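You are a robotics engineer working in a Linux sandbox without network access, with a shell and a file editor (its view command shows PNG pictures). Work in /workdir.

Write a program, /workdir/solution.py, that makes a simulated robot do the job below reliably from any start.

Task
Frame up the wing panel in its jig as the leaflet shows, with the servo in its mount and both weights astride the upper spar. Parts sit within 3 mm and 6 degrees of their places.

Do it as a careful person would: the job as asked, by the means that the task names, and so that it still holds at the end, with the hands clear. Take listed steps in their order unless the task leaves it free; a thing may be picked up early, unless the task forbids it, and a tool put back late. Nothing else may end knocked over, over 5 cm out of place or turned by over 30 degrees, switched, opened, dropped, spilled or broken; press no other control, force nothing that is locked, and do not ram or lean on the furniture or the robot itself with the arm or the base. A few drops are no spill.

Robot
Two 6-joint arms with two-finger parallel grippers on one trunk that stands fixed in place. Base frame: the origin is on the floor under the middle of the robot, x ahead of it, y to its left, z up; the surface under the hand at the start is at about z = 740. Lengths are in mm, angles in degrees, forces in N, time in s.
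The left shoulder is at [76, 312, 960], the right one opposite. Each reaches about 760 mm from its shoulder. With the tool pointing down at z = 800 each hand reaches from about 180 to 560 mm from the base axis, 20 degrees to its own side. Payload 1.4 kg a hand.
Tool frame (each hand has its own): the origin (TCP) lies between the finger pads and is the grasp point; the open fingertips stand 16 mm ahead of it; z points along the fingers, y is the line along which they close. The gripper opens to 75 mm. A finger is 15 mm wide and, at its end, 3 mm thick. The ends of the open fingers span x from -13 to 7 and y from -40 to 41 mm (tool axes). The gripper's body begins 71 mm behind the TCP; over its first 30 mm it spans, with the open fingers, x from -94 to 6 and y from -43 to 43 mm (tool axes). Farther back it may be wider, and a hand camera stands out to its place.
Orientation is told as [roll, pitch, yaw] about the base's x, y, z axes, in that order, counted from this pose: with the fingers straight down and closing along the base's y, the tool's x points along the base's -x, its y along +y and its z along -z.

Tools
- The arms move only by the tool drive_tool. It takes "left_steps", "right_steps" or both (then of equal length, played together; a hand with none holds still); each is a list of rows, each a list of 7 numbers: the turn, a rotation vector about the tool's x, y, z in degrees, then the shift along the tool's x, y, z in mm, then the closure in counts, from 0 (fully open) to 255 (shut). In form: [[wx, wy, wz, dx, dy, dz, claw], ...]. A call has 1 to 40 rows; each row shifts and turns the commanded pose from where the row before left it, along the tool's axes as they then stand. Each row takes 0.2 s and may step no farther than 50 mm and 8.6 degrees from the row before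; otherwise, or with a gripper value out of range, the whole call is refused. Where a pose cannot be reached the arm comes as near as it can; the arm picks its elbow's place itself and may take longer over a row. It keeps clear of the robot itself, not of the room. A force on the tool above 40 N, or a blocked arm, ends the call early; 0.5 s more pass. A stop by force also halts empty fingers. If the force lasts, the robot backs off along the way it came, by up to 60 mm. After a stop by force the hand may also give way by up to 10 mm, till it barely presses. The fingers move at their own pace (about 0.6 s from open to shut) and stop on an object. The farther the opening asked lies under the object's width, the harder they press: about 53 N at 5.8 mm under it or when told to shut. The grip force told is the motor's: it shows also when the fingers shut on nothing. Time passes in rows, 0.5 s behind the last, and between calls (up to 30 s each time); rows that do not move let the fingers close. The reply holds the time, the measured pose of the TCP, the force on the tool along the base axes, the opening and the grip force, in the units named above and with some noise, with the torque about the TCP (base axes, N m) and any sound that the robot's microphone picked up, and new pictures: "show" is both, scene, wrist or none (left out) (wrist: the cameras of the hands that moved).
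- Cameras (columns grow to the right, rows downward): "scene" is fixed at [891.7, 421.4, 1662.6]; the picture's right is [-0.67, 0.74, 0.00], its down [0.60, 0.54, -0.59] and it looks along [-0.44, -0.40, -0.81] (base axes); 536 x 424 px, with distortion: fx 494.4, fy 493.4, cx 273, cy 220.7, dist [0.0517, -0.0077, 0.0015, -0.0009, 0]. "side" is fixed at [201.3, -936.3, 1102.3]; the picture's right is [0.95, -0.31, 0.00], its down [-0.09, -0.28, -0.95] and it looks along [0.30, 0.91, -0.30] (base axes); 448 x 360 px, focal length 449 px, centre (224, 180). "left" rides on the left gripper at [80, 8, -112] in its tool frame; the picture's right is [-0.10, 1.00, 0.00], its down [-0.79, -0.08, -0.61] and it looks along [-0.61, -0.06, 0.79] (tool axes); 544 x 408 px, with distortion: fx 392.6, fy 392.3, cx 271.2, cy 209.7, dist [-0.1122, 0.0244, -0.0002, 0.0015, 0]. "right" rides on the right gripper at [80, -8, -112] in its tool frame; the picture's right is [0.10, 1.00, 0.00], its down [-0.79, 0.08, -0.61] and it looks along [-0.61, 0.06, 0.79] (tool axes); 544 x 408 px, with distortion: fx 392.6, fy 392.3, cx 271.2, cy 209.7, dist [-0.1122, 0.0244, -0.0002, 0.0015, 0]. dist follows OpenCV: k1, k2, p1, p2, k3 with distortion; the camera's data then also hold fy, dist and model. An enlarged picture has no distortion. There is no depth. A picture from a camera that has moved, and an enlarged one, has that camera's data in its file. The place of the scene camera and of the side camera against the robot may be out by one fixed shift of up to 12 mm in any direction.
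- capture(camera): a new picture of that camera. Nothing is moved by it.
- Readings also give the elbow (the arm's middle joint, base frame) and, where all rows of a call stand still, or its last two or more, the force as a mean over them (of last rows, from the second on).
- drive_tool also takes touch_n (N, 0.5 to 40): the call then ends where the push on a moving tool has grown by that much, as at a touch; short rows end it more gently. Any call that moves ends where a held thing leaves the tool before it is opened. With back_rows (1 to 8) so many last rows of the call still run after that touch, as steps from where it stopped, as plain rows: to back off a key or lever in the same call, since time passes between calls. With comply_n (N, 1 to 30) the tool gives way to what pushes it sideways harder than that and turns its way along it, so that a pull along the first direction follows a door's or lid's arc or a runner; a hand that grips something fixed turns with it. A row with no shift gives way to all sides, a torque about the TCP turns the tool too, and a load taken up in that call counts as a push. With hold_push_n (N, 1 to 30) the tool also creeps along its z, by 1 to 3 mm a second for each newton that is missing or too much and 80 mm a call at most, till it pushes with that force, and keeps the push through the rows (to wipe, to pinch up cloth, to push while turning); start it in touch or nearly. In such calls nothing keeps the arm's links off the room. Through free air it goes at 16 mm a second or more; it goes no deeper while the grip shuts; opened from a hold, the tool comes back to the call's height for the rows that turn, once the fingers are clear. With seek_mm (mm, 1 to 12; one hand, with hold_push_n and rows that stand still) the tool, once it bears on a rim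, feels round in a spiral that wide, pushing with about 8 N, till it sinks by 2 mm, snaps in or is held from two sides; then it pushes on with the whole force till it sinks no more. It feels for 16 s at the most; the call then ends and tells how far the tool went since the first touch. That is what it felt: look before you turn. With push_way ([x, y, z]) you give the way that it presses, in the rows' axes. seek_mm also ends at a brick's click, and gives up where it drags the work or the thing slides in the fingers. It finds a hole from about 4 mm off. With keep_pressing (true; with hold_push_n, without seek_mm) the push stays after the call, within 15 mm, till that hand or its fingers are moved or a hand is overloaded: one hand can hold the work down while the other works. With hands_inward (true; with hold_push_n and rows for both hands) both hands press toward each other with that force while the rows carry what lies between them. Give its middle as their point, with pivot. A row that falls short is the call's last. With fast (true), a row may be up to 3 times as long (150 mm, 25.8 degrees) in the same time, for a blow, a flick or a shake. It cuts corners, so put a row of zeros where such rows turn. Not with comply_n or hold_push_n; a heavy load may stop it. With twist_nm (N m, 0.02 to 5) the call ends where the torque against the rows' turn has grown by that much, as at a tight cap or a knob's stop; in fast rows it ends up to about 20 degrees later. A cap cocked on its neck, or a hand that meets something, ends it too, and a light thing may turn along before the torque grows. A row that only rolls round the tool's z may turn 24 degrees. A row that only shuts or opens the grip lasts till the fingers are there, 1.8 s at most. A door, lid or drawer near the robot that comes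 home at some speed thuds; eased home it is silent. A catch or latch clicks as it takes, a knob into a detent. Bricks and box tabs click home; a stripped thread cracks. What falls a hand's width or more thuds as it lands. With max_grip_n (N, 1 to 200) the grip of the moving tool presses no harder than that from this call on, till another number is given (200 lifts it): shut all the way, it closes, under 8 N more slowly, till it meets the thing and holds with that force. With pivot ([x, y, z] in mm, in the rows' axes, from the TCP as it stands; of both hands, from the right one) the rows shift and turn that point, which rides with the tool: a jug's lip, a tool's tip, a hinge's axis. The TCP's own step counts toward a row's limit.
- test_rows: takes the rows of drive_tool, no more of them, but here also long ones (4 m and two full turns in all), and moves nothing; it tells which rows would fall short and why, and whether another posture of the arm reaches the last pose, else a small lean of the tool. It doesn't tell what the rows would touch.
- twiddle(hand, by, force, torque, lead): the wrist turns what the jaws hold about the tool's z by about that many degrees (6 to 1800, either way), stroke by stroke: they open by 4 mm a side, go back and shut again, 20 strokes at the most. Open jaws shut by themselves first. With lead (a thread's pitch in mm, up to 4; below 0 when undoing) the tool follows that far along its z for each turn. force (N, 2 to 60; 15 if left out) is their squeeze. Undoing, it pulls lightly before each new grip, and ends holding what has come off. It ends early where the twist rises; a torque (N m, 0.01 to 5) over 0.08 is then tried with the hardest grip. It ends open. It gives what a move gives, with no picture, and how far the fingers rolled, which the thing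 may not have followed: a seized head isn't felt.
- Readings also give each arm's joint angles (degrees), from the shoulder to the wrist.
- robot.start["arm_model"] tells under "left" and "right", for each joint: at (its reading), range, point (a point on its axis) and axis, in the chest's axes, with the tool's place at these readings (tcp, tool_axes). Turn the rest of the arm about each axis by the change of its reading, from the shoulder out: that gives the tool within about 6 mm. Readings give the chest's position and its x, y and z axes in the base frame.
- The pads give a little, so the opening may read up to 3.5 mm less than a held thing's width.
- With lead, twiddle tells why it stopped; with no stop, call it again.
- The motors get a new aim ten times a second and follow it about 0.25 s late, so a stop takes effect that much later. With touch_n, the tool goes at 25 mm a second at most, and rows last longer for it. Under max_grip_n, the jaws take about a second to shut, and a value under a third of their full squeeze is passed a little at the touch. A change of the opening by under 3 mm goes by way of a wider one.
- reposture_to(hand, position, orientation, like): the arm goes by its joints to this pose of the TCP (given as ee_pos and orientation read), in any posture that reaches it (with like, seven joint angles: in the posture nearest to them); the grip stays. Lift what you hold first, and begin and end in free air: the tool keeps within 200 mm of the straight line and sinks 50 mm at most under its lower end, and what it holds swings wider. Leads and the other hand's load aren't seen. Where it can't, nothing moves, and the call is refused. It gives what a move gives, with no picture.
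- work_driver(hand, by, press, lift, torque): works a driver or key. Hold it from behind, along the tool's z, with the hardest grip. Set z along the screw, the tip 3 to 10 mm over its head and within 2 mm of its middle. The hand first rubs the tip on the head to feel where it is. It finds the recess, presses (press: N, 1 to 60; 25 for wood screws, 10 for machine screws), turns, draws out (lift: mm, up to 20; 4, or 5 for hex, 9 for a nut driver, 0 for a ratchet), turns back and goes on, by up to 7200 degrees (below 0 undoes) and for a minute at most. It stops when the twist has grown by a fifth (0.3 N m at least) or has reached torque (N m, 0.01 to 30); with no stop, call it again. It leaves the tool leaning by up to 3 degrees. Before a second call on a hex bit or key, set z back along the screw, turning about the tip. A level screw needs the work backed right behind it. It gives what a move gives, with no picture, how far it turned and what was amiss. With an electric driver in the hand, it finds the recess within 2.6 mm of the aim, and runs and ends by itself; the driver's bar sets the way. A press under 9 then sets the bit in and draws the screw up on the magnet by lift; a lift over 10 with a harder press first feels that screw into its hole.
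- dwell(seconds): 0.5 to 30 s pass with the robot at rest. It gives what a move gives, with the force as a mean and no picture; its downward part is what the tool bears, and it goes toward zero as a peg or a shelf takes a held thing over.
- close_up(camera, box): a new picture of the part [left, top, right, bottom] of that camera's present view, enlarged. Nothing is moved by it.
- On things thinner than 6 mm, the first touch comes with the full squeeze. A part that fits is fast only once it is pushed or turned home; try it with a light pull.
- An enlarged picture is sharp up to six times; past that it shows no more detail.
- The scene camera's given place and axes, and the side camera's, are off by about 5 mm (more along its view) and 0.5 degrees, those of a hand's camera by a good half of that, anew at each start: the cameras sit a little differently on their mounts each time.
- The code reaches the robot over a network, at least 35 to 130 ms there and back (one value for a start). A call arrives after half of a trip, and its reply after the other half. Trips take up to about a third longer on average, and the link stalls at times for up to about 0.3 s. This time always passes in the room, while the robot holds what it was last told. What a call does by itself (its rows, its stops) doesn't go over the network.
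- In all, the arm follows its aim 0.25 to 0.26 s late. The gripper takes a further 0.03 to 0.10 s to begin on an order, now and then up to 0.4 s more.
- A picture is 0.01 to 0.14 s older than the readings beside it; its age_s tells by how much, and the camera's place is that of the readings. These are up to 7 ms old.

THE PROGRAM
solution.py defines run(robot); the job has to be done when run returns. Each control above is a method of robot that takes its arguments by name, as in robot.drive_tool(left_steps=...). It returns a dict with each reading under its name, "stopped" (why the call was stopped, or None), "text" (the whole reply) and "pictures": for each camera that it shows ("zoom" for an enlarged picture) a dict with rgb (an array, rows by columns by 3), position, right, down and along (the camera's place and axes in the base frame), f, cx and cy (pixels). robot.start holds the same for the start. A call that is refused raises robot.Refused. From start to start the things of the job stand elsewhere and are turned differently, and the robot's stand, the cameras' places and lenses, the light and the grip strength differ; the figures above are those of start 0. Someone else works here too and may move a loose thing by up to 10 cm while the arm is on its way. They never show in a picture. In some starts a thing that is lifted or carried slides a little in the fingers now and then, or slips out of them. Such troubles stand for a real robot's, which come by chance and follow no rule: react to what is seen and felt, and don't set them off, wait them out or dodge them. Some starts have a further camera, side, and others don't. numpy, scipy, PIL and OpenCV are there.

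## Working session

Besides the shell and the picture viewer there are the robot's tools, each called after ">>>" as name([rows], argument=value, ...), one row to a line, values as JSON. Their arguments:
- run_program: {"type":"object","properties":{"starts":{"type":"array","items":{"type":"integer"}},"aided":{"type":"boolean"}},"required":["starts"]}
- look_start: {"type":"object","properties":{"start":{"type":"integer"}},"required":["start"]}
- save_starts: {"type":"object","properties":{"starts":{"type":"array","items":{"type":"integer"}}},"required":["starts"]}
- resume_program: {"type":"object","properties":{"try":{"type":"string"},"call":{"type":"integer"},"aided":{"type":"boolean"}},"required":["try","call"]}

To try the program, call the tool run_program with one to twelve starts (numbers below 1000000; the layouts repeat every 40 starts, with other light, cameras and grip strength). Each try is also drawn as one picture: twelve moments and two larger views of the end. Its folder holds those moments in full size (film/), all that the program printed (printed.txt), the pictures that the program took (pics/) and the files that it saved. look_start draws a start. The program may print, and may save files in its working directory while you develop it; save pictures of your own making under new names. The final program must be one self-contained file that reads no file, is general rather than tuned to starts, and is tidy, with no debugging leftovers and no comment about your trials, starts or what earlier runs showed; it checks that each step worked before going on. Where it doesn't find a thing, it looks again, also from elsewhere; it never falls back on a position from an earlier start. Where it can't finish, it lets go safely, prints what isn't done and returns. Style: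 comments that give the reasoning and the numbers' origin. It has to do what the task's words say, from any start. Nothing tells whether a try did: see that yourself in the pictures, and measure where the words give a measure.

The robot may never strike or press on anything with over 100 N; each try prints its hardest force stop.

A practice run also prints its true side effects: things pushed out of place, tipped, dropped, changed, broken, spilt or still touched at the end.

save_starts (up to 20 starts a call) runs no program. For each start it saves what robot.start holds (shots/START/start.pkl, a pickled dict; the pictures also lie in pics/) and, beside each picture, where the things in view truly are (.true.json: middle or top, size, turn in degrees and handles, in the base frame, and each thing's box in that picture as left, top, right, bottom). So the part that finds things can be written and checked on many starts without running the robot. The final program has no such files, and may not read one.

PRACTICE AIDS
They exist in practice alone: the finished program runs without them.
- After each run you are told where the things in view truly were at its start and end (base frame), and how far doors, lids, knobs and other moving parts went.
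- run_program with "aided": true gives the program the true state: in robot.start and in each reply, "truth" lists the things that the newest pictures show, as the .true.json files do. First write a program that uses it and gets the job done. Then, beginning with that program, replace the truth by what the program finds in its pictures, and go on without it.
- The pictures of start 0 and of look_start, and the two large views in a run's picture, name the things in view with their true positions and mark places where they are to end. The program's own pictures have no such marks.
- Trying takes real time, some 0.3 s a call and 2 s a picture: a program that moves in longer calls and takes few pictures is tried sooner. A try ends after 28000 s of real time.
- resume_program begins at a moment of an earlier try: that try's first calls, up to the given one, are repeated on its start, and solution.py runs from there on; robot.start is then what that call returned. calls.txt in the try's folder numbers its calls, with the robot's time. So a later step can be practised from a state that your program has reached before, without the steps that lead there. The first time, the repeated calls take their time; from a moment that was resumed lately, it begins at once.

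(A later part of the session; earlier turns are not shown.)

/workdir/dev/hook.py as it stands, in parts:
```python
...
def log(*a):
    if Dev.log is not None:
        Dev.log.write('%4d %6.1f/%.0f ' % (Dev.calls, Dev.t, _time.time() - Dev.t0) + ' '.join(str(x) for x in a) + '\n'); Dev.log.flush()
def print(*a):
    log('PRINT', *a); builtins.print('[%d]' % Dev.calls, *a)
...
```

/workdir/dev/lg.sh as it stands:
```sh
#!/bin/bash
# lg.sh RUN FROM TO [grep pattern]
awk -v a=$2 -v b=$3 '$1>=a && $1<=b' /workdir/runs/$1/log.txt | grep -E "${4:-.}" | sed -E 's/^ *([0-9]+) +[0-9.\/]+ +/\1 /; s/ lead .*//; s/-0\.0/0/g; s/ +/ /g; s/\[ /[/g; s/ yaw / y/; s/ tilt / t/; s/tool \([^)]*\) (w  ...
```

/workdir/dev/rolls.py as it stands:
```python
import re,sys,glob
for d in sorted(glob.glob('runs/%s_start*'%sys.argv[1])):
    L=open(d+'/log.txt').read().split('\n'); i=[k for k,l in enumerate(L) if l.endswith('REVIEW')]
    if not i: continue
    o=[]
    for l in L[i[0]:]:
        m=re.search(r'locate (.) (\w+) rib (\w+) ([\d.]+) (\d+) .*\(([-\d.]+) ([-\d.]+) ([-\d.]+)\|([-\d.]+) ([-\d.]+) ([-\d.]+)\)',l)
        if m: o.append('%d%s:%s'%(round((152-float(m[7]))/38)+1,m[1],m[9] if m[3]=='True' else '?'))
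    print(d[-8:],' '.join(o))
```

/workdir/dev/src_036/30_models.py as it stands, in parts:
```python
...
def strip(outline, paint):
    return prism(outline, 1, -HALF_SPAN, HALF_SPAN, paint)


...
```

>>> run_program(starts=[240,244,247,248,249,252,254,255,256,259,265,269])

```text
start 240: the program ran to its end; ended at 1147 s after 540 calls; force stops 0; side effects: none; picture: runs/042_start240/film.png
truly, at the start (base frame, mm): brown root rib middle [502.0, 197.0, 766.0], turned -90.0 degrees; brown root rib middle [502.0, 337.0, 766.0], turned -90.0 degrees; balsa rib middle [502.0, 365.0, 766.0], turned -90.0 degrees; balsa rib middle [502.0, 141.0, 766.0], turned -90.0 degrees; orange servo rib middle [502.0, 281.0, 766.0], turned -90.0 degrees; orange servo rib middle [502.0, 169.0, 766.0], turned -90.0 degrees; balsa rib middle [502.0, 253.0, 766.0], turned -90.0 degrees; balsa rib middle [502.0, 309.0, 766.0], turned -90.0 degrees; balsa rib middle [502.0, 225.0, 766.0], turned -90.0 degrees; spruce spar middle [432.0, -282.0, 768.0], turned 0.0 degrees; spruce spar middle [432.0, -356.0, 768.0], turned 0.0 degrees; carbon spar middle [432.0, -319.0, 767.0], turned 0.0 degrees; carbon spar middle [432.0, -393.0, 767.0], turned 0.0 degrees; leading edge strip middle [432.0, -430.0, 770.0], turned 0.0 degrees; trailing edge strip middle [432.0, -474.0, 768.0], turned 0.0 degrees; servo mount middle [264.0, -239.0, 757.0], turned 40.0 degrees
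truly, at the end (base frame, mm): brown root rib middle [467.0, 92.0, 780.0], turned -90.0 degrees; brown root rib middle [467.0, 54.0, 780.0], turned -90.0 degrees; balsa rib middle [467.0, 16.0, 780.0], turned -90.0 degrees; balsa rib middle [466.0, -213.0, 780.0], turned -90.0 degrees; orange servo rib middle [466.0, -60.0, 780.0], turned -90.0 degrees; orange servo rib middle [466.0, -98.0, 780.0], turned -90.0 degrees; balsa rib middle [466.0, -136.0, 780.0], turned -90.0 degrees; balsa rib middle [467.0, -22.0, 780.0], turned -90.0 degrees; balsa rib middle [466.0, -174.0, 780.0], turned -90.0 degrees; spruce spar middle [442.0, -59.0, 770.0], turned 90.0 degrees; spruce spar middle [441.0, -60.0, 790.0], turned 90.0 degrees; carbon spar middle [412.0, -60.0, 786.0], turned 90.0 degrees; carbon spar middle [498.0, -60.0, 783.0], turned 90.0 degrees; leading edge strip middle [385.0, -59.0, 772.0], turned -90.0 degrees; trailing edge strip middle [556.0, -60.0, 770.0], turned -90.0 degrees; servo mount middle [471.0, -78.0, 781.0], turned -90.0 degrees
[540] The panel is framed up.
calls 540 pics 255 t 1147 real 1597

start 244: the program ran to its end; ended at 1154 s after 570 calls; force stops 0; side effects: none; picture: runs/042_start244/film.png
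truly, at the start (base frame, mm): brown root rib middle [552.0, 147.0, 766.0], turned -90.0 degrees; brown root rib middle [552.0, 287.0, 766.0], turned -90.0 degrees; balsa rib middle [552.0, 315.0, 766.0], turned -90.0 degrees; balsa rib middle [552.0, 91.0, 766.0], turned -90.0 degrees; orange servo rib middle [552.0, 231.0, 766.0], turned -90.0 degrees; orange servo rib middle [552.0, 119.0, 766.0], turned -90.0 degrees; balsa rib middle [552.0, 203.0, 766.0], turned -90.0 degrees; balsa rib middle [552.0, 259.0, 766.0], turned -90.0 degrees; balsa rib middle [552.0, 175.0, 766.0], turned -90.0 degrees; spruce spar middle [482.0, -332.0, 768.0], turned 0.0 degrees; spruce spar middle [482.0, -406.0, 768.0], turned 0.0 degrees; carbon spar middle [482.0, -369.0, 767.0], turned 0.0 degrees; carbon spar middle [482.0, -443.0, 767.0], turned 0.0 degrees; leading edge strip middle [482.0, -480.0, 770.0], turned 0.0 degrees; trailing edge strip middle [482.0, -524.0, 768.0], turned 0.0 degrees; servo mount middle [312.0, -91.0, 756.0], turned -112.0 degrees
truly, at the end (base frame, mm): brown root rib middle [516.0, 43.0, 780.0], turned -90.0 degrees; brown root rib middle [516.0, 4.0, 780.0], turned -90.0 degrees; balsa rib middle [516.0, -34.0, 780.0], turned -90.0 degrees; balsa rib middle [517.0, -262.0, 780.0], turned -90.0 degrees; orange servo rib middle [516.0, -110.0, 780.0], turned -90.0 degrees; orange servo rib middle [516.0, -148.0, 780.0], turned -90.0 degrees; balsa rib middle [517.0, -186.0, 780.0], turned -90.0 degrees; balsa rib middle [516.0, -72.0, 780.0], turned -90.0 degrees; balsa rib middle [517.0, -224.0, 780.0], turned -90.0 degrees; spruce spar middle [492.0, -110.0, 770.0], turned 90.0 degrees; spruce spar middle [491.0, -110.0, 790.0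], turned 90.0 degrees; carbon spar middle [461.0, -110.0, 786.0], turned 90.0 degrees; carbon spar middle [548.0, -110.0, 783.0], turned 90.0 degrees; leading edge strip middle [435.0, -110.0, 772.0], turned -90.0 degrees; trailing edge strip middle [606.0, -110.0, 770.0], turned -90.0 degrees; servo mount middle [521.0, -129.0, 781.0], turned -90.0 degrees
[570] The panel is framed up.
calls 570 pics 264 t 1150 real 1697

start 247: the program ran to its end; ended at 1382 s after 664 calls; force stops 0; side effects: none; picture: runs/042_start247/film.png
truly, at the start (base frame, mm): brown root rib middle [552.0, 147.0, 766.0], turned -90.0 degrees; brown root rib middle [552.0, 287.0, 766.0], turned -90.0 degrees; balsa rib middle [552.0, 315.0, 766.0], turned -90.0 degrees; balsa rib middle [552.0, 91.0, 766.0], turned -90.0 degrees; orange servo rib middle [552.0, 231.0, 766.0], turned -90.0 degrees; orange servo rib middle [552.0, 119.0, 766.0], turned -90.0 degrees; balsa rib middle [552.0, 203.0, 766.0], turned -90.0 degrees; balsa rib middle [552.0, 259.0, 766.0], turned -90.0 degrees; balsa rib middle [552.0, 175.0, 766.0], turned -90.0 degrees; spruce spar middle [482.0, -332.0, 768.0], turned 0.0 degrees; spruce spar middle [482.0, -406.0, 768.0], turned 0.0 degrees; carbon spar middle [482.0, -369.0, 767.0], turned 0.0 degrees; carbon spar middle [482.0, -443.0, 767.0], turned 0.0 degrees; leading edge strip middle [482.0, -480.0, 770.0], turned 0.0 degrees; trailing edge strip middle [482.0, -524.0, 768.0], turned 0.0 degrees; servo mount middle [344.0, -262.0, 757.0], turned 9.0 degrees
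truly, at the end (base frame, mm): brown root rib middle [517.0, 42.0, 780.0], turned -90.0 degrees; brown root rib middle [517.0, 4.0, 780.0], turned -90.0 degrees; balsa rib middle [517.0, -34.0, 780.0], turned -90.0 degrees; balsa rib middle [516.0, -262.0, 780.0], turned -90.0 degrees; orange servo rib middle [517.0, -110.0, 780.0], turned -90.0 degrees; orange servo rib middle [516.0, -148.0, 780.0], turned -90.0 degrees; balsa rib middle [516.0, -186.0, 780.0], turned -90.0 degrees; balsa rib middle [517.0, -72.0, 780.0], turned -90.0 degrees; balsa rib middle [516.0, -224.0, 780.0], turned -90.0 degrees; spruce spar middle [492.0, -111.0, 770.0], turned 90.0 degrees; spruce spar middle [491.0, -110.0, 790.0], turned 90.0 degrees; carbon spar middle [462.0, -109.0, 786.0], turned 90.0 degrees; carbon spar middle [549.0, -109.0, 783.0], turned 90.0 degrees; leading edge strip middle [436.0, -109.0, 772.0], turned -90.0 degrees; trailing edge strip middle [606.0, -110.0, 770.0], turned -90.0 degrees; servo mount middle [521.0, -129.0, 781.0], turned 90.0 degrees
[600] the weight has moved
[664] The panel is framed up.
calls 664 pics 309 t 1377 real 2123

start 248: the program ran to its end; ended at 1108 s after 539 calls; force stops 0; side effects: none; picture: runs/042_start248/film.png
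truly, at the start (base frame, mm): brown root rib middle [452.0, 197.0, 766.0], turned -90.0 degrees; brown root rib middle [452.0, 337.0, 766.0], turned -90.0 degrees; balsa rib middle [452.0, 365.0, 766.0], turned -90.0 degrees; balsa rib middle [452.0, 141.0, 766.0], turned -90.0 degrees; orange servo rib middle [452.0, 281.0, 766.0], turned -90.0 degrees; orange servo rib middle [452.0, 169.0, 766.0], turned -90.0 degrees; balsa rib middle [452.0, 253.0, 766.0], turned -90.0 degrees; balsa rib middle [452.0, 309.0, 766.0], turned -90.0 degrees; balsa rib middle [452.0, 225.0, 766.0], turned -90.0 degrees; spruce spar middle [382.0, -282.0, 768.0], turned 0.0 degrees; spruce spar middle [382.0, -356.0, 768.0], turned 0.0 degrees; carbon spar middle [382.0, -319.0, 767.0], turned 0.0 degrees; carbon spar middle [382.0, -393.0, 767.0], turned 0.0 degrees; leading edge strip middle [382.0, -430.0, 770.0], turned 0.0 degrees; trailing edge strip middle [382.0, -474.0, 768.0], turned 0.0 degrees; servo mount middle [321.0, 258.0, 757.0], turned -124.0 degrees
truly, at the end (base frame, mm): brown root rib middle [417.0, 92.0, 780.0], turned -90.0 degrees; brown root rib middle [417.0, 54.0, 780.0], turned -90.0 degrees; balsa rib middle [417.0, 16.0, 780.0], turned -90.0 degrees; balsa rib middle [418.0, -212.0, 780.0], turned -90.0 degrees; orange servo rib middle [417.0, -60.0, 780.0], turned -90.0 degrees; orange servo rib middle [417.0, -98.0, 780.0], turned -90.0 degrees; balsa rib middle [418.0, -136.0, 780.0], turned -90.0 degrees; balsa rib middle [417.0, -22.0, 780.0], turned -90.0 degrees; balsa rib middle [418.0, -174.0, 780.0], turned -90.0 degrees; spruce spar middle [392.0, -59.0, 770.0], turned 90.0 degrees; spruce spar middle [393.0, -60.0, 790.0], turned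 90.0 degrees; carbon spar middle [362.0, -60.0, 786.0], turned 90.0 degrees; carbon spar middle [449.0, -60.0, 783.0], turned 90.0 degrees; leading edge strip middle [335.0, -59.0, 772.0], turned -90.0 degrees; trailing edge strip middle [506.0, -60.0, 770.0], turned -90.0 degrees; servo mount middle [422.0, -79.0, 781.0], turned 90.0 degrees
[539] The panel is framed up.
calls 539 pics 250 t 1102 real 1673

start 249: the program ran to its end; ended at 988 s after 485 calls; force stops 0; side effects: none; picture: runs/042_start249/film.png
truly, at the start (base frame, mm): brown root rib middle [502.0, 197.0, 766.0], turned -90.0 degrees; brown root rib middle [502.0, 337.0, 766.0], turned -90.0 degrees; balsa rib middle [502.0, 365.0, 766.0], turned -90.0 degrees; balsa rib middle [502.0, 141.0, 766.0], turned -90.0 degrees; orange servo rib middle [502.0, 281.0, 766.0], turned -90.0 degrees; orange servo rib middle [502.0, 169.0, 766.0], turned -90.0 degrees; balsa rib middle [502.0, 253.0, 766.0], turned -90.0 degrees; balsa rib middle [502.0, 309.0, 766.0], turned -90.0 degrees; balsa rib middle [502.0, 225.0, 766.0], turned -90.0 degrees; spruce spar middle [432.0, -282.0, 768.0], turned 0.0 degrees; spruce spar middle [432.0, -356.0, 768.0], turned 0.0 degrees; carbon spar middle [432.0, -319.0, 767.0], turned 0.0 degrees; carbon spar middle [432.0, -393.0, 767.0], turned 0.0 degrees; leading edge strip middle [432.0, -430.0, 770.0], turned 0.0 degrees; trailing edge strip middle [432.0, -474.0, 768.0], turned 0.0 degrees; servo mount middle [362.0, 325.0, 757.0], turned -121.0 degrees
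truly, at the end (base frame, mm): brown root rib middle [467.0, 92.0, 780.0], turned -90.0 degrees; brown root rib middle [467.0, 54.0, 780.0], turned -90.0 degrees; balsa rib middle [467.0, 16.0, 780.0], turned -90.0 degrees; balsa rib middle [467.0, -212.0, 780.0], turned -90.0 degrees; orange servo rib middle [467.0, -60.0, 780.0], turned -90.0 degrees; orange servo rib middle [467.0, -98.0, 780.0], turned -90.0 degrees; balsa rib middle [467.0, -136.0, 780.0], turned -90.0 degrees; balsa rib middle [467.0, -22.0, 780.0], turned -90.0 degrees; balsa rib middle [467.0, -174.0, 780.0], turned -90.0 degrees; spruce spar middle [442.0, -60.0, 770.0], turned 90.0 degrees; spruce spar middle [442.0, -60.0, 790.0], turned 90.0 degrees; carbon spar middle [412.0, -60.0, 786.0], turned 90.0 degrees; carbon spar middle [499.0, -60.0, 783.0], turned 90.0 degrees; leading edge strip middle [385.0, -60.0, 772.0], turned -90.0 degrees; trailing edge strip middle [556.0, -60.0, 770.0], turned -90.0 degrees; servo mount middle [472.0, -79.0, 781.0], turned 91.0 degrees
[485] The panel is framed up.
calls 485 pics 225 t 988 real 1544

start 252: the program ran to its end; ended at 1209 s after 583 calls; force stops 0; side effects: none; picture: runs/042_start252/film.png
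truly, at the start (base frame, mm): brown root rib middle [502.0, 97.0, 766.0], turned -90.0 degrees; brown root rib middle [502.0, 237.0, 766.0], turned -90.0 degrees; balsa rib middle [502.0, 265.0, 766.0], turned -90.0 degrees; balsa rib middle [502.0, 41.0, 766.0], turned -90.0 degrees; orange servo rib middle [502.0, 181.0, 766.0], turned -90.0 degrees; orange servo rib middle [502.0, 69.0, 766.0], turned -90.0 degrees; balsa rib middle [502.0, 153.0, 766.0], turned -90.0 degrees; balsa rib middle [502.0, 209.0, 766.0], turned -90.0 degrees; balsa rib middle [502.0, 125.0, 766.0], turned -90.0 degrees; spruce spar middle [432.0, -382.0, 768.0], turned 0.0 degrees; spruce spar middle [432.0, -456.0, 768.0], turned 0.0 degrees; carbon spar middle [432.0, -419.0, 767.0], turned 0.0 degrees; carbon spar middle [432.0, -493.0, 767.0], turned 0.0 degrees; leading edge strip middle [432.0, -530.0, 770.0], turned 0.0 degrees; trailing edge strip middle [432.0, -574.0, 768.0], turned 0.0 degrees; servo mount middle [366.0, 265.0, 757.0], turned -5.0 degrees
truly, at the end (base frame, mm): brown root rib middle [466.0, -8.0, 780.0], turned -90.0 degrees; brown root rib middle [466.0, -46.0, 780.0], turned -90.0 degrees; balsa rib middle [466.0, -84.0, 780.0], turned -90.0 degrees; balsa rib middle [467.0, -312.0, 780.0], turned -90.0 degrees; orange servo rib middle [466.0, -158.0, 780.0], turned -90.0 degrees; orange servo rib middle [466.0, -199.0, 780.0], turned -90.0 degrees; balsa rib middle [466.0, -236.0, 780.0], turned -90.0 degrees; balsa rib middle [467.0, -122.0, 780.0], turned -90.0 degrees; balsa rib middle [466.0, -274.0, 780.0], turned -90.0 degrees; spruce spar middle [442.0, -159.0, 770.0], turned 90.0 degrees; spruce spar middle [441.0, -159.0, 790.0],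 turned 90.0 degrees; carbon spar middle [411.0, -159.0, 786.0], turned 90.0 degrees; carbon spar middle [498.0, -159.0, 783.0], turned 90.0 degrees; leading edge strip middle [385.0, -159.0, 772.0], turned -90.0 degrees; trailing edge strip middle [555.0, -159.0, 770.0], turned -90.0 degrees; servo mount middle [471.0, -180.0, 781.0], turned -90.0 degrees
[583] the orange rib is out of place under other parts
[583] Not done: orange rib in slot 5
calls 583 pics 263 t 1209 real 1655

start 254: the program ran to its end; ended at 1096 s after 543 calls; force stops 0; side effects: none; picture: runs/042_start254/film.png
truly, at the start (base frame, mm): brown root rib middle [552.0, 197.0, 766.0], turned -90.0 degrees; brown root rib middle [552.0, 337.0, 766.0], turned -90.0 degrees; balsa rib middle [552.0, 365.0, 766.0], turned -90.0 degrees; balsa rib middle [552.0, 141.0, 766.0], turned -90.0 degrees; orange servo rib middle [552.0, 281.0, 766.0], turned -90.0 degrees; orange servo rib middle [552.0, 169.0, 766.0], turned -90.0 degrees; balsa rib middle [552.0, 253.0, 766.0], turned -90.0 degrees; balsa rib middle [552.0, 309.0, 766.0], turned -90.0 degrees; balsa rib middle [552.0, 225.0, 766.0], turned -90.0 degrees; spruce spar middle [482.0, -282.0, 768.0], turned 0.0 degrees; spruce spar middle [482.0, -356.0, 768.0], turned 0.0 degrees; carbon spar middle [482.0, -319.0, 767.0], turned 0.0 degrees; carbon spar middle [482.0, -393.0, 767.0], turned 0.0 degrees; leading edge strip middle [482.0, -430.0, 770.0], turned 0.0 degrees; trailing edge strip middle [482.0, -474.0, 768.0], turned 0.0 degrees; wing servo middle [442.0, 145.0, 765.0], turned -154.0 degrees
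truly, at the end (base frame, mm): brown root rib middle [518.0, 92.0, 780.0], turned -90.0 degrees; brown root rib middle [517.0, 54.0, 780.0], turned -90.0 degrees; balsa rib middle [517.0, 16.0, 780.0], turned -90.0 degrees; balsa rib middle [516.0, -212.0, 780.0], turned -90.0 degrees; orange servo rib middle [517.0, -60.0, 780.0], turned -90.0 degrees; orange servo rib middle [516.0, -98.0, 780.0], turned -90.0 degrees; balsa rib middle [516.0, -136.0, 780.0], turned -90.0 degrees; balsa rib middle [517.0, -22.0, 780.0], turned -90.0 degrees; balsa rib middle [516.0, -174.0, 780.0], turned -90.0 degrees; spruce spar middle [492.0, -61.0, 770.0], turned 90.0 degrees; spruce spar middle [492.0, -60.0, 790.0], turned 90.0 degrees; carbon spar middle [462.0, -59.0, 786.0], turned 90.0 degrees; carbon spar middle [549.0, -59.0, 783.0], turned 90.0 degrees; leading edge strip middle [435.0, -61.0, 772.0], turned -90.0 degrees; trailing edge strip middle [606.0, -59.0, 770.0], turned -90.0 degrees; servo mount middle [522.0, -79.0, 781.0], turned 90.0 degrees
[489] the weight has moved
[492] the weight is not where it was
[543] The panel is framed up.
calls 543 pics 250 t 1096 real 1692

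start 255: the program ran to its end; ended at 1147 s after 574 calls; force stops 0; side effects: none; picture: runs/042_start255/film.png
truly, at the start (base frame, mm): brown root rib middle [552.0, 147.0, 766.0], turned -90.0 degrees; brown root rib middle [552.0, 287.0, 766.0], turned -90.0 degrees; balsa rib middle [552.0, 315.0, 766.0], turned -90.0 degrees; balsa rib middle [552.0, 91.0, 766.0], turned -90.0 degrees; orange servo rib middle [552.0, 231.0, 766.0], turned -90.0 degrees; orange servo rib middle [552.0, 119.0, 766.0], turned -90.0 degrees; balsa rib middle [552.0, 203.0, 766.0], turned -90.0 degrees; balsa rib middle [552.0, 259.0, 766.0], turned -90.0 degrees; balsa rib middle [552.0, 175.0, 766.0], turned -90.0 degrees; spruce spar middle [482.0, -332.0, 768.0], turned 0.0 degrees; spruce spar middle [482.0, -406.0, 768.0], turned 0.0 degrees; carbon spar middle [482.0, -369.0, 767.0], turned 0.0 degrees; carbon spar middle [482.0, -443.0, 767.0], turned 0.0 degrees; leading edge strip middle [482.0, -480.0, 770.0], turned 0.0 degrees; trailing edge strip middle [482.0, -524.0, 768.0], turned 0.0 degrees; servo mount middle [359.0, -126.0, 757.0], turned 108.0 degrees
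truly, at the end (base frame, mm): brown root rib middle [518.0, 42.0, 780.0], turned -90.0 degrees; brown root rib middle [517.0, 4.0, 780.0], turned -90.0 degrees; balsa rib middle [517.0, -34.0, 780.0], turned -90.0 degrees; balsa rib middle [517.0, -262.0, 780.0], turned -90.0 degrees; orange servo rib middle [517.0, -110.0, 780.0], turned -90.0 degrees; orange servo rib middle [517.0, -148.0, 780.0], turned -90.0 degrees; balsa rib middle [517.0, -186.0, 780.0], turned -90.0 degrees; balsa rib middle [517.0, -72.0, 780.0], turned -90.0 degrees; balsa rib middle [517.0, -224.0, 780.0], turned -90.0 degrees; spruce spar middle [492.0, -110.0, 770.0], turned 90.0 degrees; spruce spar middle [492.0, -109.0, 790.0], turned 90.0 degrees; carbon spar middle [462.0, -109.0, 786.0], turned 90.0 degrees; carbon spar middle [549.0, -109.0, 783.0], turned 90.0 degrees; leading edge strip middle [435.0, -110.0, 772.0], turned -90.0 degrees; trailing edge strip middle [606.0, -109.0, 770.0], turned -90.0 degrees; servo mount middle [522.0, -129.0, 781.0], turned 90.0 degrees
[574] The panel is framed up.
calls 574 pics 274 t 1147 real 1730

start 256: the program ran to its end; ended at 1124 s after 547 calls; force stops 0; side effects: none; picture: runs/042_start256/film.png
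truly, at the start (base frame, mm): brown root rib middle [552.0, 247.0, 766.0], turned -90.0 degrees; brown root rib middle [552.0, 387.0, 766.0], turned -90.0 degrees; balsa rib middle [552.0, 415.0, 766.0], turned -90.0 degrees; balsa rib middle [552.0, 191.0, 766.0], turned -90.0 degrees; orange servo rib middle [552.0, 331.0, 766.0], turned -90.0 degrees; orange servo rib middle [552.0, 219.0, 766.0], turned -90.0 degrees; balsa rib middle [552.0, 303.0, 766.0], turned -90.0 degrees; balsa rib middle [552.0, 359.0, 766.0], turned -90.0 degrees; balsa rib middle [552.0, 275.0, 766.0], turned -90.0 degrees; spruce spar middle [482.0, -232.0, 768.0], turned 0.0 degrees; spruce spar middle [482.0, -306.0, 768.0], turned 0.0 degrees; carbon spar middle [482.0, -269.0, 767.0], turned 0.0 degrees; carbon spar middle [482.0, -343.0, 767.0], turned 0.0 degrees; leading edge strip middle [482.0, -380.0, 770.0], turned 0.0 degrees; trailing edge strip middle [482.0, -424.0, 768.0], turned 0.0 degrees; servo mount middle [340.0, -64.0, 757.0], turned -105.0 degrees
truly, at the end (base frame, mm): brown root rib middle [517.0, 143.0, 780.0], turned -90.0 degrees; brown root rib middle [517.0, 105.0, 780.0], turned -90.0 degrees; balsa rib middle [517.0, 66.0, 780.0], turned -90.0 degrees; balsa rib middle [516.0, -162.0, 780.0], turned -90.0 degrees; orange servo rib middle [517.0, -9.0, 780.0], turned -90.0 degrees; orange servo rib middle [517.0, -48.0, 780.0], turned -90.0 degrees; balsa rib middle [517.0, -86.0, 780.0], turned -90.0 degrees; balsa rib middle [517.0, 28.0, 780.0], turned -90.0 degrees; balsa rib middle [516.0, -124.0, 780.0], turned -90.0 degrees; spruce spar middle [492.0, -9.0, 770.0], turned 90.0 degrees; spruce spar middle [492.0, -10.0, 790.0], turned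 90.0 degrees; carbon spar middle [462.0, -10.0, 786.0], turned 90.0 degrees; carbon spar middle [549.0, -10.0, 783.0], turned 90.0 degrees; leading edge strip middle [436.0, -11.0, 772.0], turned -90.0 degrees; trailing edge strip middle [606.0, -10.0, 770.0], turned -90.0 degrees; servo mount middle [522.0, -28.0, 781.0], turned -90.0 degrees
[547] The panel is framed up.
calls 547 pics 251 t 1121 real 1644

start 259: the program ran to its end; ended at 1314 s after 663 calls; force stops 0; side effects: none; picture: runs/042_start259/film.png
truly, at the start (base frame, mm): brown root rib middle [552.0, 247.0, 766.0], turned -90.0 degrees; brown root rib middle [552.0, 387.0, 766.0], turned -90.0 degrees; balsa rib middle [552.0, 415.0, 766.0], turned -90.0 degrees; balsa rib middle [552.0, 191.0, 766.0], turned -90.0 degrees; orange servo rib middle [552.0, 331.0, 766.0], turned -90.0 degrees; orange servo rib middle [552.0, 219.0, 766.0], turned -90.0 degrees; balsa rib middle [552.0, 303.0, 766.0], turned -90.0 degrees; balsa rib middle [552.0, 359.0, 766.0], turned -90.0 degrees; balsa rib middle [552.0, 275.0, 766.0], turned -90.0 degrees; spruce spar middle [482.0, -232.0, 768.0], turned 0.0 degrees; spruce spar middle [482.0, -306.0, 768.0], turned 0.0 degrees; carbon spar middle [482.0, -269.0, 767.0], turned 0.0 degrees; carbon spar middle [482.0, -343.0, 767.0], turned 0.0 degrees; leading edge strip middle [482.0, -380.0, 770.0], turned 0.0 degrees; trailing edge strip middle [482.0, -424.0, 768.0], turned 0.0 degrees; servo mount middle [363.0, 155.0, 757.0], turned 134.0 degrees
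truly, at the end (base frame, mm): brown root rib middle [517.0, 143.0, 780.0], turned -90.0 degrees; brown root rib middle [517.0, 105.0, 780.0], turned -90.0 degrees; balsa rib middle [517.0, 67.0, 780.0], turned -90.0 degrees; balsa rib middle [516.0, -162.0, 780.0], turned -90.0 degrees; orange servo rib middle [516.0, -9.0, 780.0], turned -90.0 degrees; orange servo rib middle [516.0, -48.0, 780.0], turned -90.0 degrees; balsa rib middle [516.0, -86.0, 780.0], turned -90.0 degrees; balsa rib middle [516.0, 29.0, 780.0], turned -90.0 degrees; balsa rib middle [516.0, -124.0, 780.0], turned -90.0 degrees; spruce spar middle [492.0, -10.0, 770.0], turned 90.0 degrees; spruce spar middle [491.0, -11.0, 790.0], turned 90.0 degrees; carbon spar middle [461.0, -10.0, 786.0], turned 90.0 degrees; carbon spar middle [548.0, -10.0, 783.0], turned 90.0 degrees; leading edge strip middle [435.0, -9.0, 772.0], turned -90.0 degrees; trailing edge strip middle [605.0, -9.0, 770.0], turned -90.0 degrees; servo mount middle [522.0, -29.0, 781.0], turned 90.0 degrees
[393] the left arm was held up
[394] the left arm was held up
[663] The panel is framed up.
calls 663 pics 309 t 1314 real 2357

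start 265: the program ran to its end; ended at 1070 s after 504 calls; force stops 0; side effects: none; picture: runs/042_start265/film.png
truly, at the start (base frame, mm): brown root rib middle [402.0, 147.0, 766.0], turned -90.0 degrees; brown root rib middle [402.0, 287.0, 766.0], turned -90.0 degrees; balsa rib middle [402.0, 315.0, 766.0], turned -90.0 degrees; balsa rib middle [402.0, 91.0, 766.0], turned -90.0 degrees; orange servo rib middle [402.0, 231.0, 766.0], turned -90.0 degrees; orange servo rib middle [402.0, 119.0, 766.0], turned -90.0 degrees; balsa rib middle [402.0, 203.0, 766.0], turned -90.0 degrees; balsa rib middle [402.0, 259.0, 766.0], turned -90.0 degrees; balsa rib middle [402.0, 175.0, 766.0], turned -90.0 degrees; spruce spar middle [332.0, -332.0, 768.0], turned 0.0 degrees; spruce spar middle [332.0, -406.0, 768.0], turned 0.0 degrees; carbon spar middle [332.0, -369.0, 767.0], turned 0.0 degrees; carbon spar middle [332.0, -443.0, 767.0], turned 0.0 degrees; leading edge strip middle [332.0, -480.0, 770.0], turned 0.0 degrees; trailing edge strip middle [332.0, -524.0, 768.0], turned 0.0 degrees; servo mount middle [173.0, 150.0, 757.0], turned -88.0 degrees
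truly, at the end (base frame, mm): brown root rib middle [366.0, 42.0, 780.0], turned -90.0 degrees; brown root rib middle [366.0, 4.0, 780.0], turned -90.0 degrees; balsa rib middle [366.0, -34.0, 780.0], turned -90.0 degrees; balsa rib middle [367.0, -262.0, 780.0], turned -90.0 degrees; orange servo rib middle [367.0, -110.0, 780.0], turned -90.0 degrees; orange servo rib middle [367.0, -148.0, 780.0], turned -90.0 degrees; balsa rib middle [367.0, -186.0, 780.0], turned -90.0 degrees; balsa rib middle [366.0, -72.0, 780.0], turned -90.0 degrees; balsa rib middle [367.0, -224.0, 780.0], turned -90.0 degrees; spruce spar middle [342.0, -109.0, 770.0], turned 90.0 degrees; spruce spar middle [341.0, -110.0, 790.0], turned 90.0 degrees; carbon spar middle [311.0, -110.0, 786.0], turned 90.0 degrees; carbon spar middle [398.0, -110.0, 783.0], turned 90.0 degrees; leading edge strip middle [286.0, -109.0, 772.0], turned -90.0 degrees; trailing edge strip middle [456.0, -110.0, 770.0], turned -90.0 degrees; servo mount middle [173.0, 150.0, 757.0], turned -88.0 degrees
[431] no hand can look at [-220.    0.  -14.]
[431] no hand can look at [-220.  150.  -14.]
[431] no hand can look at [-220. -150.  -14.]
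[431] no hand can look at [-220.  300.  -14.]
[431] no hand can look at [-220. -300.  -14.]
[431] no hand can look at [-220.  450.  -14.]
[476] no hand can look at [-220.  -70.  -14.]
[476] no hand can look at [-220.   80.  -14.]
[476] no hand can look at [-220. -220.  -14.]
[476] no hand can look at [-220.  230.  -14.]
[476] no hand can look at [-220. -370.  -14.]
[476] no hand can look at [-220.  380.  -14.]
[502] the mount was not found
[504] Not done: servo mount, servo, weight by the root, weight by the tip
calls 504 pics 209 t 1070 real 1353

start 269: the program ran to its end; ended at 1420 s after 726 calls; force stops 0; side effects: none; picture: runs/042_start269/film.png
truly, at the start (base frame, mm): brown root rib middle [452.0, 197.0, 766.0], turned -90.0 degrees; brown root rib middle [452.0, 337.0, 766.0], turned -90.0 degrees; balsa rib middle [452.0, 365.0, 766.0], turned -90.0 degrees; balsa rib middle [452.0, 141.0, 766.0], turned -90.0 degrees; orange servo rib middle [452.0, 281.0, 766.0], turned -90.0 degrees; orange servo rib middle [452.0, 169.0, 766.0], turned -90.0 degrees; balsa rib middle [452.0, 253.0, 766.0], turned -90.0 degrees; balsa rib middle [452.0, 309.0, 766.0], turned -90.0 degrees; balsa rib middle [452.0, 225.0, 766.0], turned -90.0 degrees; spruce spar middle [382.0, -282.0, 768.0], turned 0.0 degrees; spruce spar middle [382.0, -356.0, 768.0], turned 0.0 degrees; carbon spar middle [382.0, -319.0, 767.0], turned 0.0 degrees; carbon spar middle [382.0, -393.0, 767.0], turned 0.0 degrees; leading edge strip middle [382.0, -430.0, 770.0], turned 0.0 degrees; trailing edge strip middle [382.0, -474.0, 768.0], turned 0.0 degrees; servo mount middle [249.0, 79.0, 757.0], turned -32.0 degrees
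truly, at the end (base frame, mm): brown root rib middle [417.0, 92.0, 780.0], turned -90.0 degrees; brown root rib middle [417.0, 54.0, 780.0], turned -90.0 degrees; balsa rib middle [417.0, 16.0, 780.0], turned -90.0 degrees; balsa rib middle [417.0, -212.0, 780.0], turned -90.0 degrees; orange servo rib middle [417.0, -59.0, 780.0], turned -90.0 degrees; orange servo rib middle [416.0, -98.0, 780.0], turned -90.0 degrees; balsa rib middle [417.0, -136.0, 780.0], turned -90.0 degrees; balsa rib middle [417.0, -22.0, 780.0], turned -90.0 degrees; balsa rib middle [417.0, -174.0, 780.0], turned -90.0 degrees; spruce spar middle [392.0, -60.0, 770.0], turned 90.0 degrees; spruce spar middle [392.0, -61.0, 790.0], turned 90.0 degrees; carbon spar middle [361.0, -61.0, 786.0], turned 90.0 degrees; carbon spar middle [448.0, -61.0, 783.0], turned 90.0 degrees; leading edge strip middle [335.0, -60.0, 772.0], turned -90.0 degrees; trailing edge strip middle [506.0, -60.0, 770.0], turned -90.0 degrees; servo mount middle [421.0, -78.0, 781.0], turned -90.0 degrees
[726] The panel is framed up.
calls 726 pics 319 t 1419 real 2218
```

```bash
cd /workdir; python3 dev/rolls.py 042; bash dev/lg.sh 042_start252 400 583 "STRAI|REVIEW|PRINT|STEP|orange|mount|servo|PLAN|is_home|NUDGE|LET_GO" | cut -c1-170 | head -70
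```

```text
start240 1l:-2.2 2l:-1.7 6r:7.7 6r:7.0 5r:-2.0 9r:-0.3 8r:0.4 7r:0.6 4l:-1.1 3l:-1.1 6r:8.9 6r:9.4 6r:8.3 6r:0.9 1l:-0.6 2l:-1.6 6r:2.2 5r:-8.3 5r:-1.2 9r:2.8 8r:0.8 7r:0.8 4l:-1.5 3l:-1.2
start244 1l:-1.3 2l:-1.3 6r:-1.0 5r:1.0 9r:0.8 8r:1.2 7r:1.2 4l:-0.8 3l:-0.6
start247 1l:-1.9 2l:-2.2 6r:1.6 5r:-0.0 9r:0.7 8r:1.3 7r:1.4 4l:-1.3 3l:-1.0
start248 1l:-1.5 2l:-2.3 6r:1.1 5r:-0.3 9r:0.5 8r:0.5 7r:0.5 4l:-1.2 3l:-1.2
start249 1l:-1.8 2l:-1.8 6r:1.6 5r:1.9 9r:1.0 8r:1.2 7r:1.4 4l:-1.1 3l:-1.0
start252 1l:-0.6 2l:-1.5 6r:9.2 6r:9.8 5r:-8.8 5r:-13.0 9r:0.4 8r:0.8 7r:0.7 4l:-0.4 3l:-1.1 6r:10.5 6r:11.2 6r:11.7 6r:1.5
start254 1l:-0.7 2l:-1.1 6r:1.4 5r:0.6 9r:0.6 8r:1.1 7r:0.8 4l:-0.8 3l:-1.0
start255 1l:-1.9 2l:-0.7 6r:0.5 5r:0.3 9r:0.4 8r:1.1 7r:0.9 4l:-1.2 3l:-1.1
start256 1l:-1.6 2l:3.9 2l:-0.1 6r:0.7 5r:0.6 9r:0.0 8r:0.4 7r:0.6 4l:-1.2 3l:-1.5
start259 1l:-1.3 2l:-1.5 6r:1.3 5r:-2.4 9r:0.5 8r:1.1 7r:0.6 4l:-1.5 3l:-1.3
start269 1l:-1.3 2l:-1.7 6r:1.5 5r:-2.0 9r:0.9 8r:1.4 7r:0.9 4l:-0.5 3l:-0.5
405 PLAN mount left tip [-0. -0.4 6.1] from (-108.9 426.2 6.0|0.2 -25.2 -5.0) to (-150.0 -37.3 6.0|0.0 -25.0 -90.0) cost 4.0 final False open 48 48
409 locate l mount T 0.98 101 [99|99] (-101.2 425.1 -14.0|0.1 0.1 84.9) 
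412 locate l mount T 0.98 100 [98|84] (-101.2 425.2 -14.0|0.2 0.1 85.1) 
421 LET_GO
424 locate r mount T 0.97 119 [9|115] (-153.4 -43.1 -14.0|-0.1 0.1 0.3) 
427 locate l mount T 0.90 120 [106|112] (-153.0 -42.9 -13.9|-0.2 0.2 0) 
427 PLAN mount right tip [0. 0.2 6. ] from (-152.9 -47.0 7.6|0.2 -9.8 89.9) to (5.0 -23.1 31.5|0.0 -10.0 90.0) cost 4.5 final T open 48 37
431 locate r mount T 0.98 114 [112|112] (-153.6 -43.5 -13.7|0.5 1.1 0.7) 
433 locate r mount T 0.89 99 [87|87] (-153.3 -43.6 -13.9|0.2 -0.2 0.4) 
442 is_home -> T
442 LET_GO
445 locate l mount T 0.81 79 [61|65] (4.3 -20.3 10.1|-1.1 0.1 -0.7) 
445 STEP 16 servo pics 203
445 PLAN servo right tip [0. 0.4 18.6] from (-219.8 -110.2 8.4|0.1 15.2 33.6) to (5.0 -21.3 40.1|0.0 15.0 -90.0) cost 4.5 final T open 28 28
448 locate r servo T 0.80 66 [50|50] (-221.2 -112.2 -28.7|0.7 0.6 124.7) 
451 locate r servo T 0.81 61 [47|50] (-220.2 -111.5 -28.6|0.3 1.7 124.4) 
462 is_home -> T
462 LET_GO
465 locate l servo T 0.85 45 [37|-4] (3.4 -20.2 4.2|-6.4 -0.5 0.7) 
467 locate r servo T 0.95 79 [75|51] (3.1 -19.3 5.3|-2.1 -0.7 1.8) 
467 STEP 17 weight by the root pics 212
467 PLAN weight right tip [0. 0.5 12. ] from (-188.7 13.4 13.6|0.1 -9.8 99.2) to (-25.0 91.3 45.5|0.0 -10.0 90.0) cost 1.2 final T open 52 52
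489 is_home -> T
489 LET_GO
492 STEP 18 weight by the tip pics 220
492 PLAN weight left tip [-0. -1. 12.2] from (51.2 464.8 0.8|-0.1 -20.2 62.9) to (-150.0 -9.1 12.7|0.0 -20.0 -90.0) cost 2.4 final False open 48 52
511 LET_GO
516 PLAN weight right tip [0. 0. 12.] from (-151.1 -12.5 14.1|-0.1 0.2 90.4) to (-25.0 -131.5 46.0|0.0 0.0 -90.0) cost 0.7 final T open 52 52
534 is_home -> T
534 LET_GO
537 REVIEW
543 locate r orange rib T 0.80 78 [58|57] (-0.6 -37.9 0|9.2 0.0 0.1) 
546 locate r orange rib T 0.88 74 [64|65] (-0.4 -37.9 -0.1|9.8 0.0 0) 
549 locate r orange rib T 0.92 54 [49|52] (-0.8 0.1 0.2|-8.8 -0.3 -0.2) 
551 locate r orange rib T 0.98 86 [84|83] (-0.7 -0.4 0.1|-13.0 -0.2 0.0) 
563 locate r mount False 0.83 39 [31|0] (4.3 -20.3 10.1|-1.1 0.1 -0.7) 
564 locate r servo False 0.73 32 [20|-10] (3.1 -19.3 5.3|-2.1 -0.7 1.8) 
567 locate r servo T 0.92 79 [72|43] (3.4 -19.3 5.3|-1.3 -0.7 1.4) 
571 STEP 17 weight by the root pics 259
571 STRAIGHTEN
573 locate r orange rib T 0.87 45 (-1.0 -37.4 -0.1|10.5 0.0 0) 
575 locate r orange rib T 0.80 61 (-1.0 -37.3 0|11.2 -0.2 -0.1) 
577 locate r orange rib T 0.75 53 (-0.8 -37.2 0.1|11.7 -0.3 -0.1) 
579 LET_GO
583 locate r orange rib T 0.69 59 [32|42] (-0.5 -38.2 -0.3|1.5 0.0 0) 
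583 STEP 18 weight by the tip pics 263
583 STRAIGHTEN
583 PRINT the orange rib is out of place under other parts
583 PRINT Not done: orange rib in slot 5
```

```bash
cd /workdir && python3 - <<'EOF'
import re,ast
last=None
for l in open('runs/042_start265/log.txt'):
    c=int(l.split()[0])
    if 410<c<505:
        if ' look ' in l: last=l.split('tool')[1].strip()
        if ' leads ' in l:
            L=ast.literal_eval(l.split('leads ')[1].replace('np.float64','')); print(c,last,len(L),[x for x in L if x[0]=='red'])
        if 'FIND' in l or 'STEP' in l or 'identify' in l: print(l[:120].rstrip())
EOF
bash dev/lg.sh 042_start259 380 400 "" | cut -c1-180
```

```text
 418  822.3/1153 STEP 15 servo mount pics 172
 418  822.3/1153  FIND
421 (-150.9 95.4 233.4|0.5 20.2 -29.6) 6 [('red', [-191.0, 260.0], 954, 46)]
423 (-157.3 224.1 206.1|-0.0 -9.5 89.8) 8 [('red', [-195.0, 260.0], 1256, 44)]
425 (-157.6 -174.5 225.6|-0.8 -0.3 90.0) 9 []
427 (-171.8 -350.3 230.6|0.3 9.8 60.5) 11 []
431 (-85.5 505.2 224.8|-0.2 0.5 -0.1) 19 []
380 play r 7 w 25.0 F [0.6 0.1 0.4] held (-24.7 -39.4 32.6|-0.1 -0.1 -0.2)
381 play r 10 w 25.0 F [-5.4 -2. 1.5] held (-26.1 -37.0 26.6|0 0.1 0.1)
381 LET_GO
382 play r 3 tool (-26.6 -54.5 37.7|-0.1 -0.6 -90.4) w 42.4 F [0.4 0. 0.1] 
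382 put -> T
383 play r 8 tool (-27.7 -55.0 66.4|-0.4 -0.7 -90.4) w 42.4 F [-0.5 -0.3 -0.5] 
383 CHECK
384 look l 0.78 317 [-0.1 0. 0. ]
384 locate l trailing edge T 0.94 170 [159|159] (-25.7 -38.2 27.7|-0.1 -0.6 -0.2) 
384 PLAN trailing edge left tip [0. 57. -1.2] from (-25.6 28.1 39.5|0.7 -30.1 -90.5) to (54.0 66.3 29.1|0.0 -30.0 -90.0) cost 5.0 final T open 42.0 42.0
384 PICK
386 play r 61 tool (-152.2 -399.2 170.1|0.5 -40.0 42.8) w 74.7 F [-1.4 2.6 -2.2] 
387 look r 0.94 583 [-0.7 1.2 -0.6]
388 play l 25 tool (-27.1 29.5 61.3|0.1 -29.6 -90.2) w 42.4 F [3.8 -2.1 -0.5] 
389 look l 0.71 137 [4.3 3.5 -1.6]
389 locate l trailing edge T 0.99 138 (-25.5 -38.5 27.7|-0.1 -0.9 0.1) 
390 play l 11 tool (-26.9 25.2 40.8|1.1 -30.4 -90.9) w 42.4 F [0.3 0.5 0.2] 
391 look l 0.83 165 [1.6 0.1 -0.6]
391 locate l trailing edge T 0.90 127 (-25.4 -38.5 27.7|-0.2 -0.9 0.1) 
392 play l 3 tool (-25.3 25.5 40.0|1.4 -30.5 -91.1) w 25.2 F [-1.9 -0.1 0.7] 
392 PUT
393 play l 25 w 25.1 F [2.4 -0.9 -0.3] held (48.7 -1.1 28.8|0 1.5 -0.3)
393 PRINT the left arm was held up
393 RECOVER
394 play l 7 w 25.1 F [-4.6 1.8 -1.1] held (51.9 -2.3 78.6|-0.9 -0.2 -0.2)
394 PRINT the left arm was held up
394 PUT
395 play l 3 w 25.1 F [6.7 -2.3 0.7] held (53.1 0.5 60.8|0.1 0.3 0.0)
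395 miss 3.3 F 7.1
397 play l 5 w 25.0 F [0.9 -0.1 0.8] held (53.5 0.2 34.3|0.3 0.1 0)
398 look l 0.72 142 [-2.3 4.8 1. ]
398 load own T 0.99 78 (50.6 5.8 35.9|0.6 0.6 1.0) slid [-0.4 -0. -0.4 -0. -0.2 -0. ] 
399 look r 0.90 363 [-0.1 -0.3 0.1]
399 load side T 0.89 109 [96|96] (50.5 7.8 33.6|0.7 0.6 1.0) slid [0.2 2.8 0.9] 
399 LINE_UP
400 play l 10 w 25.0 F [2.8 -1. 1.4] held (52.2 -0.5 17.6|0 0.4 -0.1)
400 miss 6.2 F 3.3Traceback (most recent call last):
  File "<stdin>", line 6, in <module>
IndexError: list index out of range
```

```bash
cd /workdir && cp -r src dev/src_042 && wc -l src/*.py && bash dev/lg.sh 042_start265 416 430 | cut -c1-260 | head -80
```

```text
    10 src/00_head.py
    94 src/10_geometry.py
   431 src/20_vision.py
   112 src/30_models.py
   124 src/35_kinds.py
   146 src/40_chain.py
   312 src/50_arm.py
   348 src/60_cell.py
   312 src/65_finding.py
   208 src/70_planning.py
   186 src/80_handling.py
   201 src/90_job.py
  2484 total
416 play r 3 tool (-25.3 12.0 31.3|-0.5 -14.8 90.0) w 24.2 F [0.3 -0.1 0.6] 
416 put -> T
417 play r 8 tool (-26.0 12.1 60.6|-0.5 -14.9 90.0) w 24.2 F [0.2 0.1 -1.4] 
417 CHECK
418 look l 0.84 422 [0. 0. 0.]
418 locate l spruce spar T 0.93 164 [151|149] (-25.8 0 19.9|0.0 0.0 -179.9) 
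418 STEP 15 servo mount pics 172
418 FIND
420 play r 46 tool (-151.7 95.0 234.2|0.2 20.3 -29.6) w 0.0 F [-0.3 -0.9 -0.6] 
421 look r 0.92 320 [1.2 0.5 -0.3]
421 leads [('brass', [-133.0, -224.0], 205, 27), ('brass', [-78.0, -148.0], 376, 48), ('brass', [103.0, 155.0], 780, 59), ('brass', [-21.0, -156.0], 1298, 126), ('dark', [-139.0, 208.0], 151
422 play r 40 tool (-159.1 224.3 207.0|0.2 -9.7 89.8) w 0.0 F [0.8 1.3 0.1] 
423 look r 0.97 147 [2. -0.7 -0.7]
423 leads [('brass', [-133.0, -224.0], 205, 27), ('brass', [-78.0, -148.0], 376, 48), ('brass', [103.0, 155.0], 780, 59), ('brass', [-21.0, -156.0], 1298, 126), ('dark', [-139.0, 208.0], 151
424 play r 25 tool (-157.5 -174.9 225.2|-0.5 -0.3 89.9) w 0.0 F [0.6 0.4 0.8] 
425 look r 0.91 341 [0.4 -0. 0.5]
425 leads [('brass', [-133.0, -224.0], 205, 27), ('brass', [-78.0, -148.0], 376, 48), ('brass', [103.0, 155.0], 780, 59), ('brass', [-21.0, -156.0], 1298, 126), ('dark', [-139.0, 208.0], 151
426 play r 19 tool (-172.2 -351.9 231.3|0.2 10.0 60.2) w 0.0 F [-0.5 0.7 -0.2] 
427 look r 0.95 191 [0.5 1.3 -0.4]
427 leads [('brass', [-133.0, -224.0], 205, 27), ('brass', [-78.0, -148.0], 376, 48), ('brass', [103.0, 155.0], 780, 59), ('brass', [-21.0, -156.0], 1298, 126), ('dark', [-139.0, 208.0], 151
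428 play r 19 tool (-110.7 -400.8 169.7|0.3 -39.5 45.0) w 74.9 F [-0.2 -0.6 0.3] 
429 look r 0.91 583 [0.3 0.5 -1. ]
430 play l 20 tool (-82.9 504.6 224.1|0 0.1 -0.1) w 0.0 F [-1.3 -1.5 0.3] 
```

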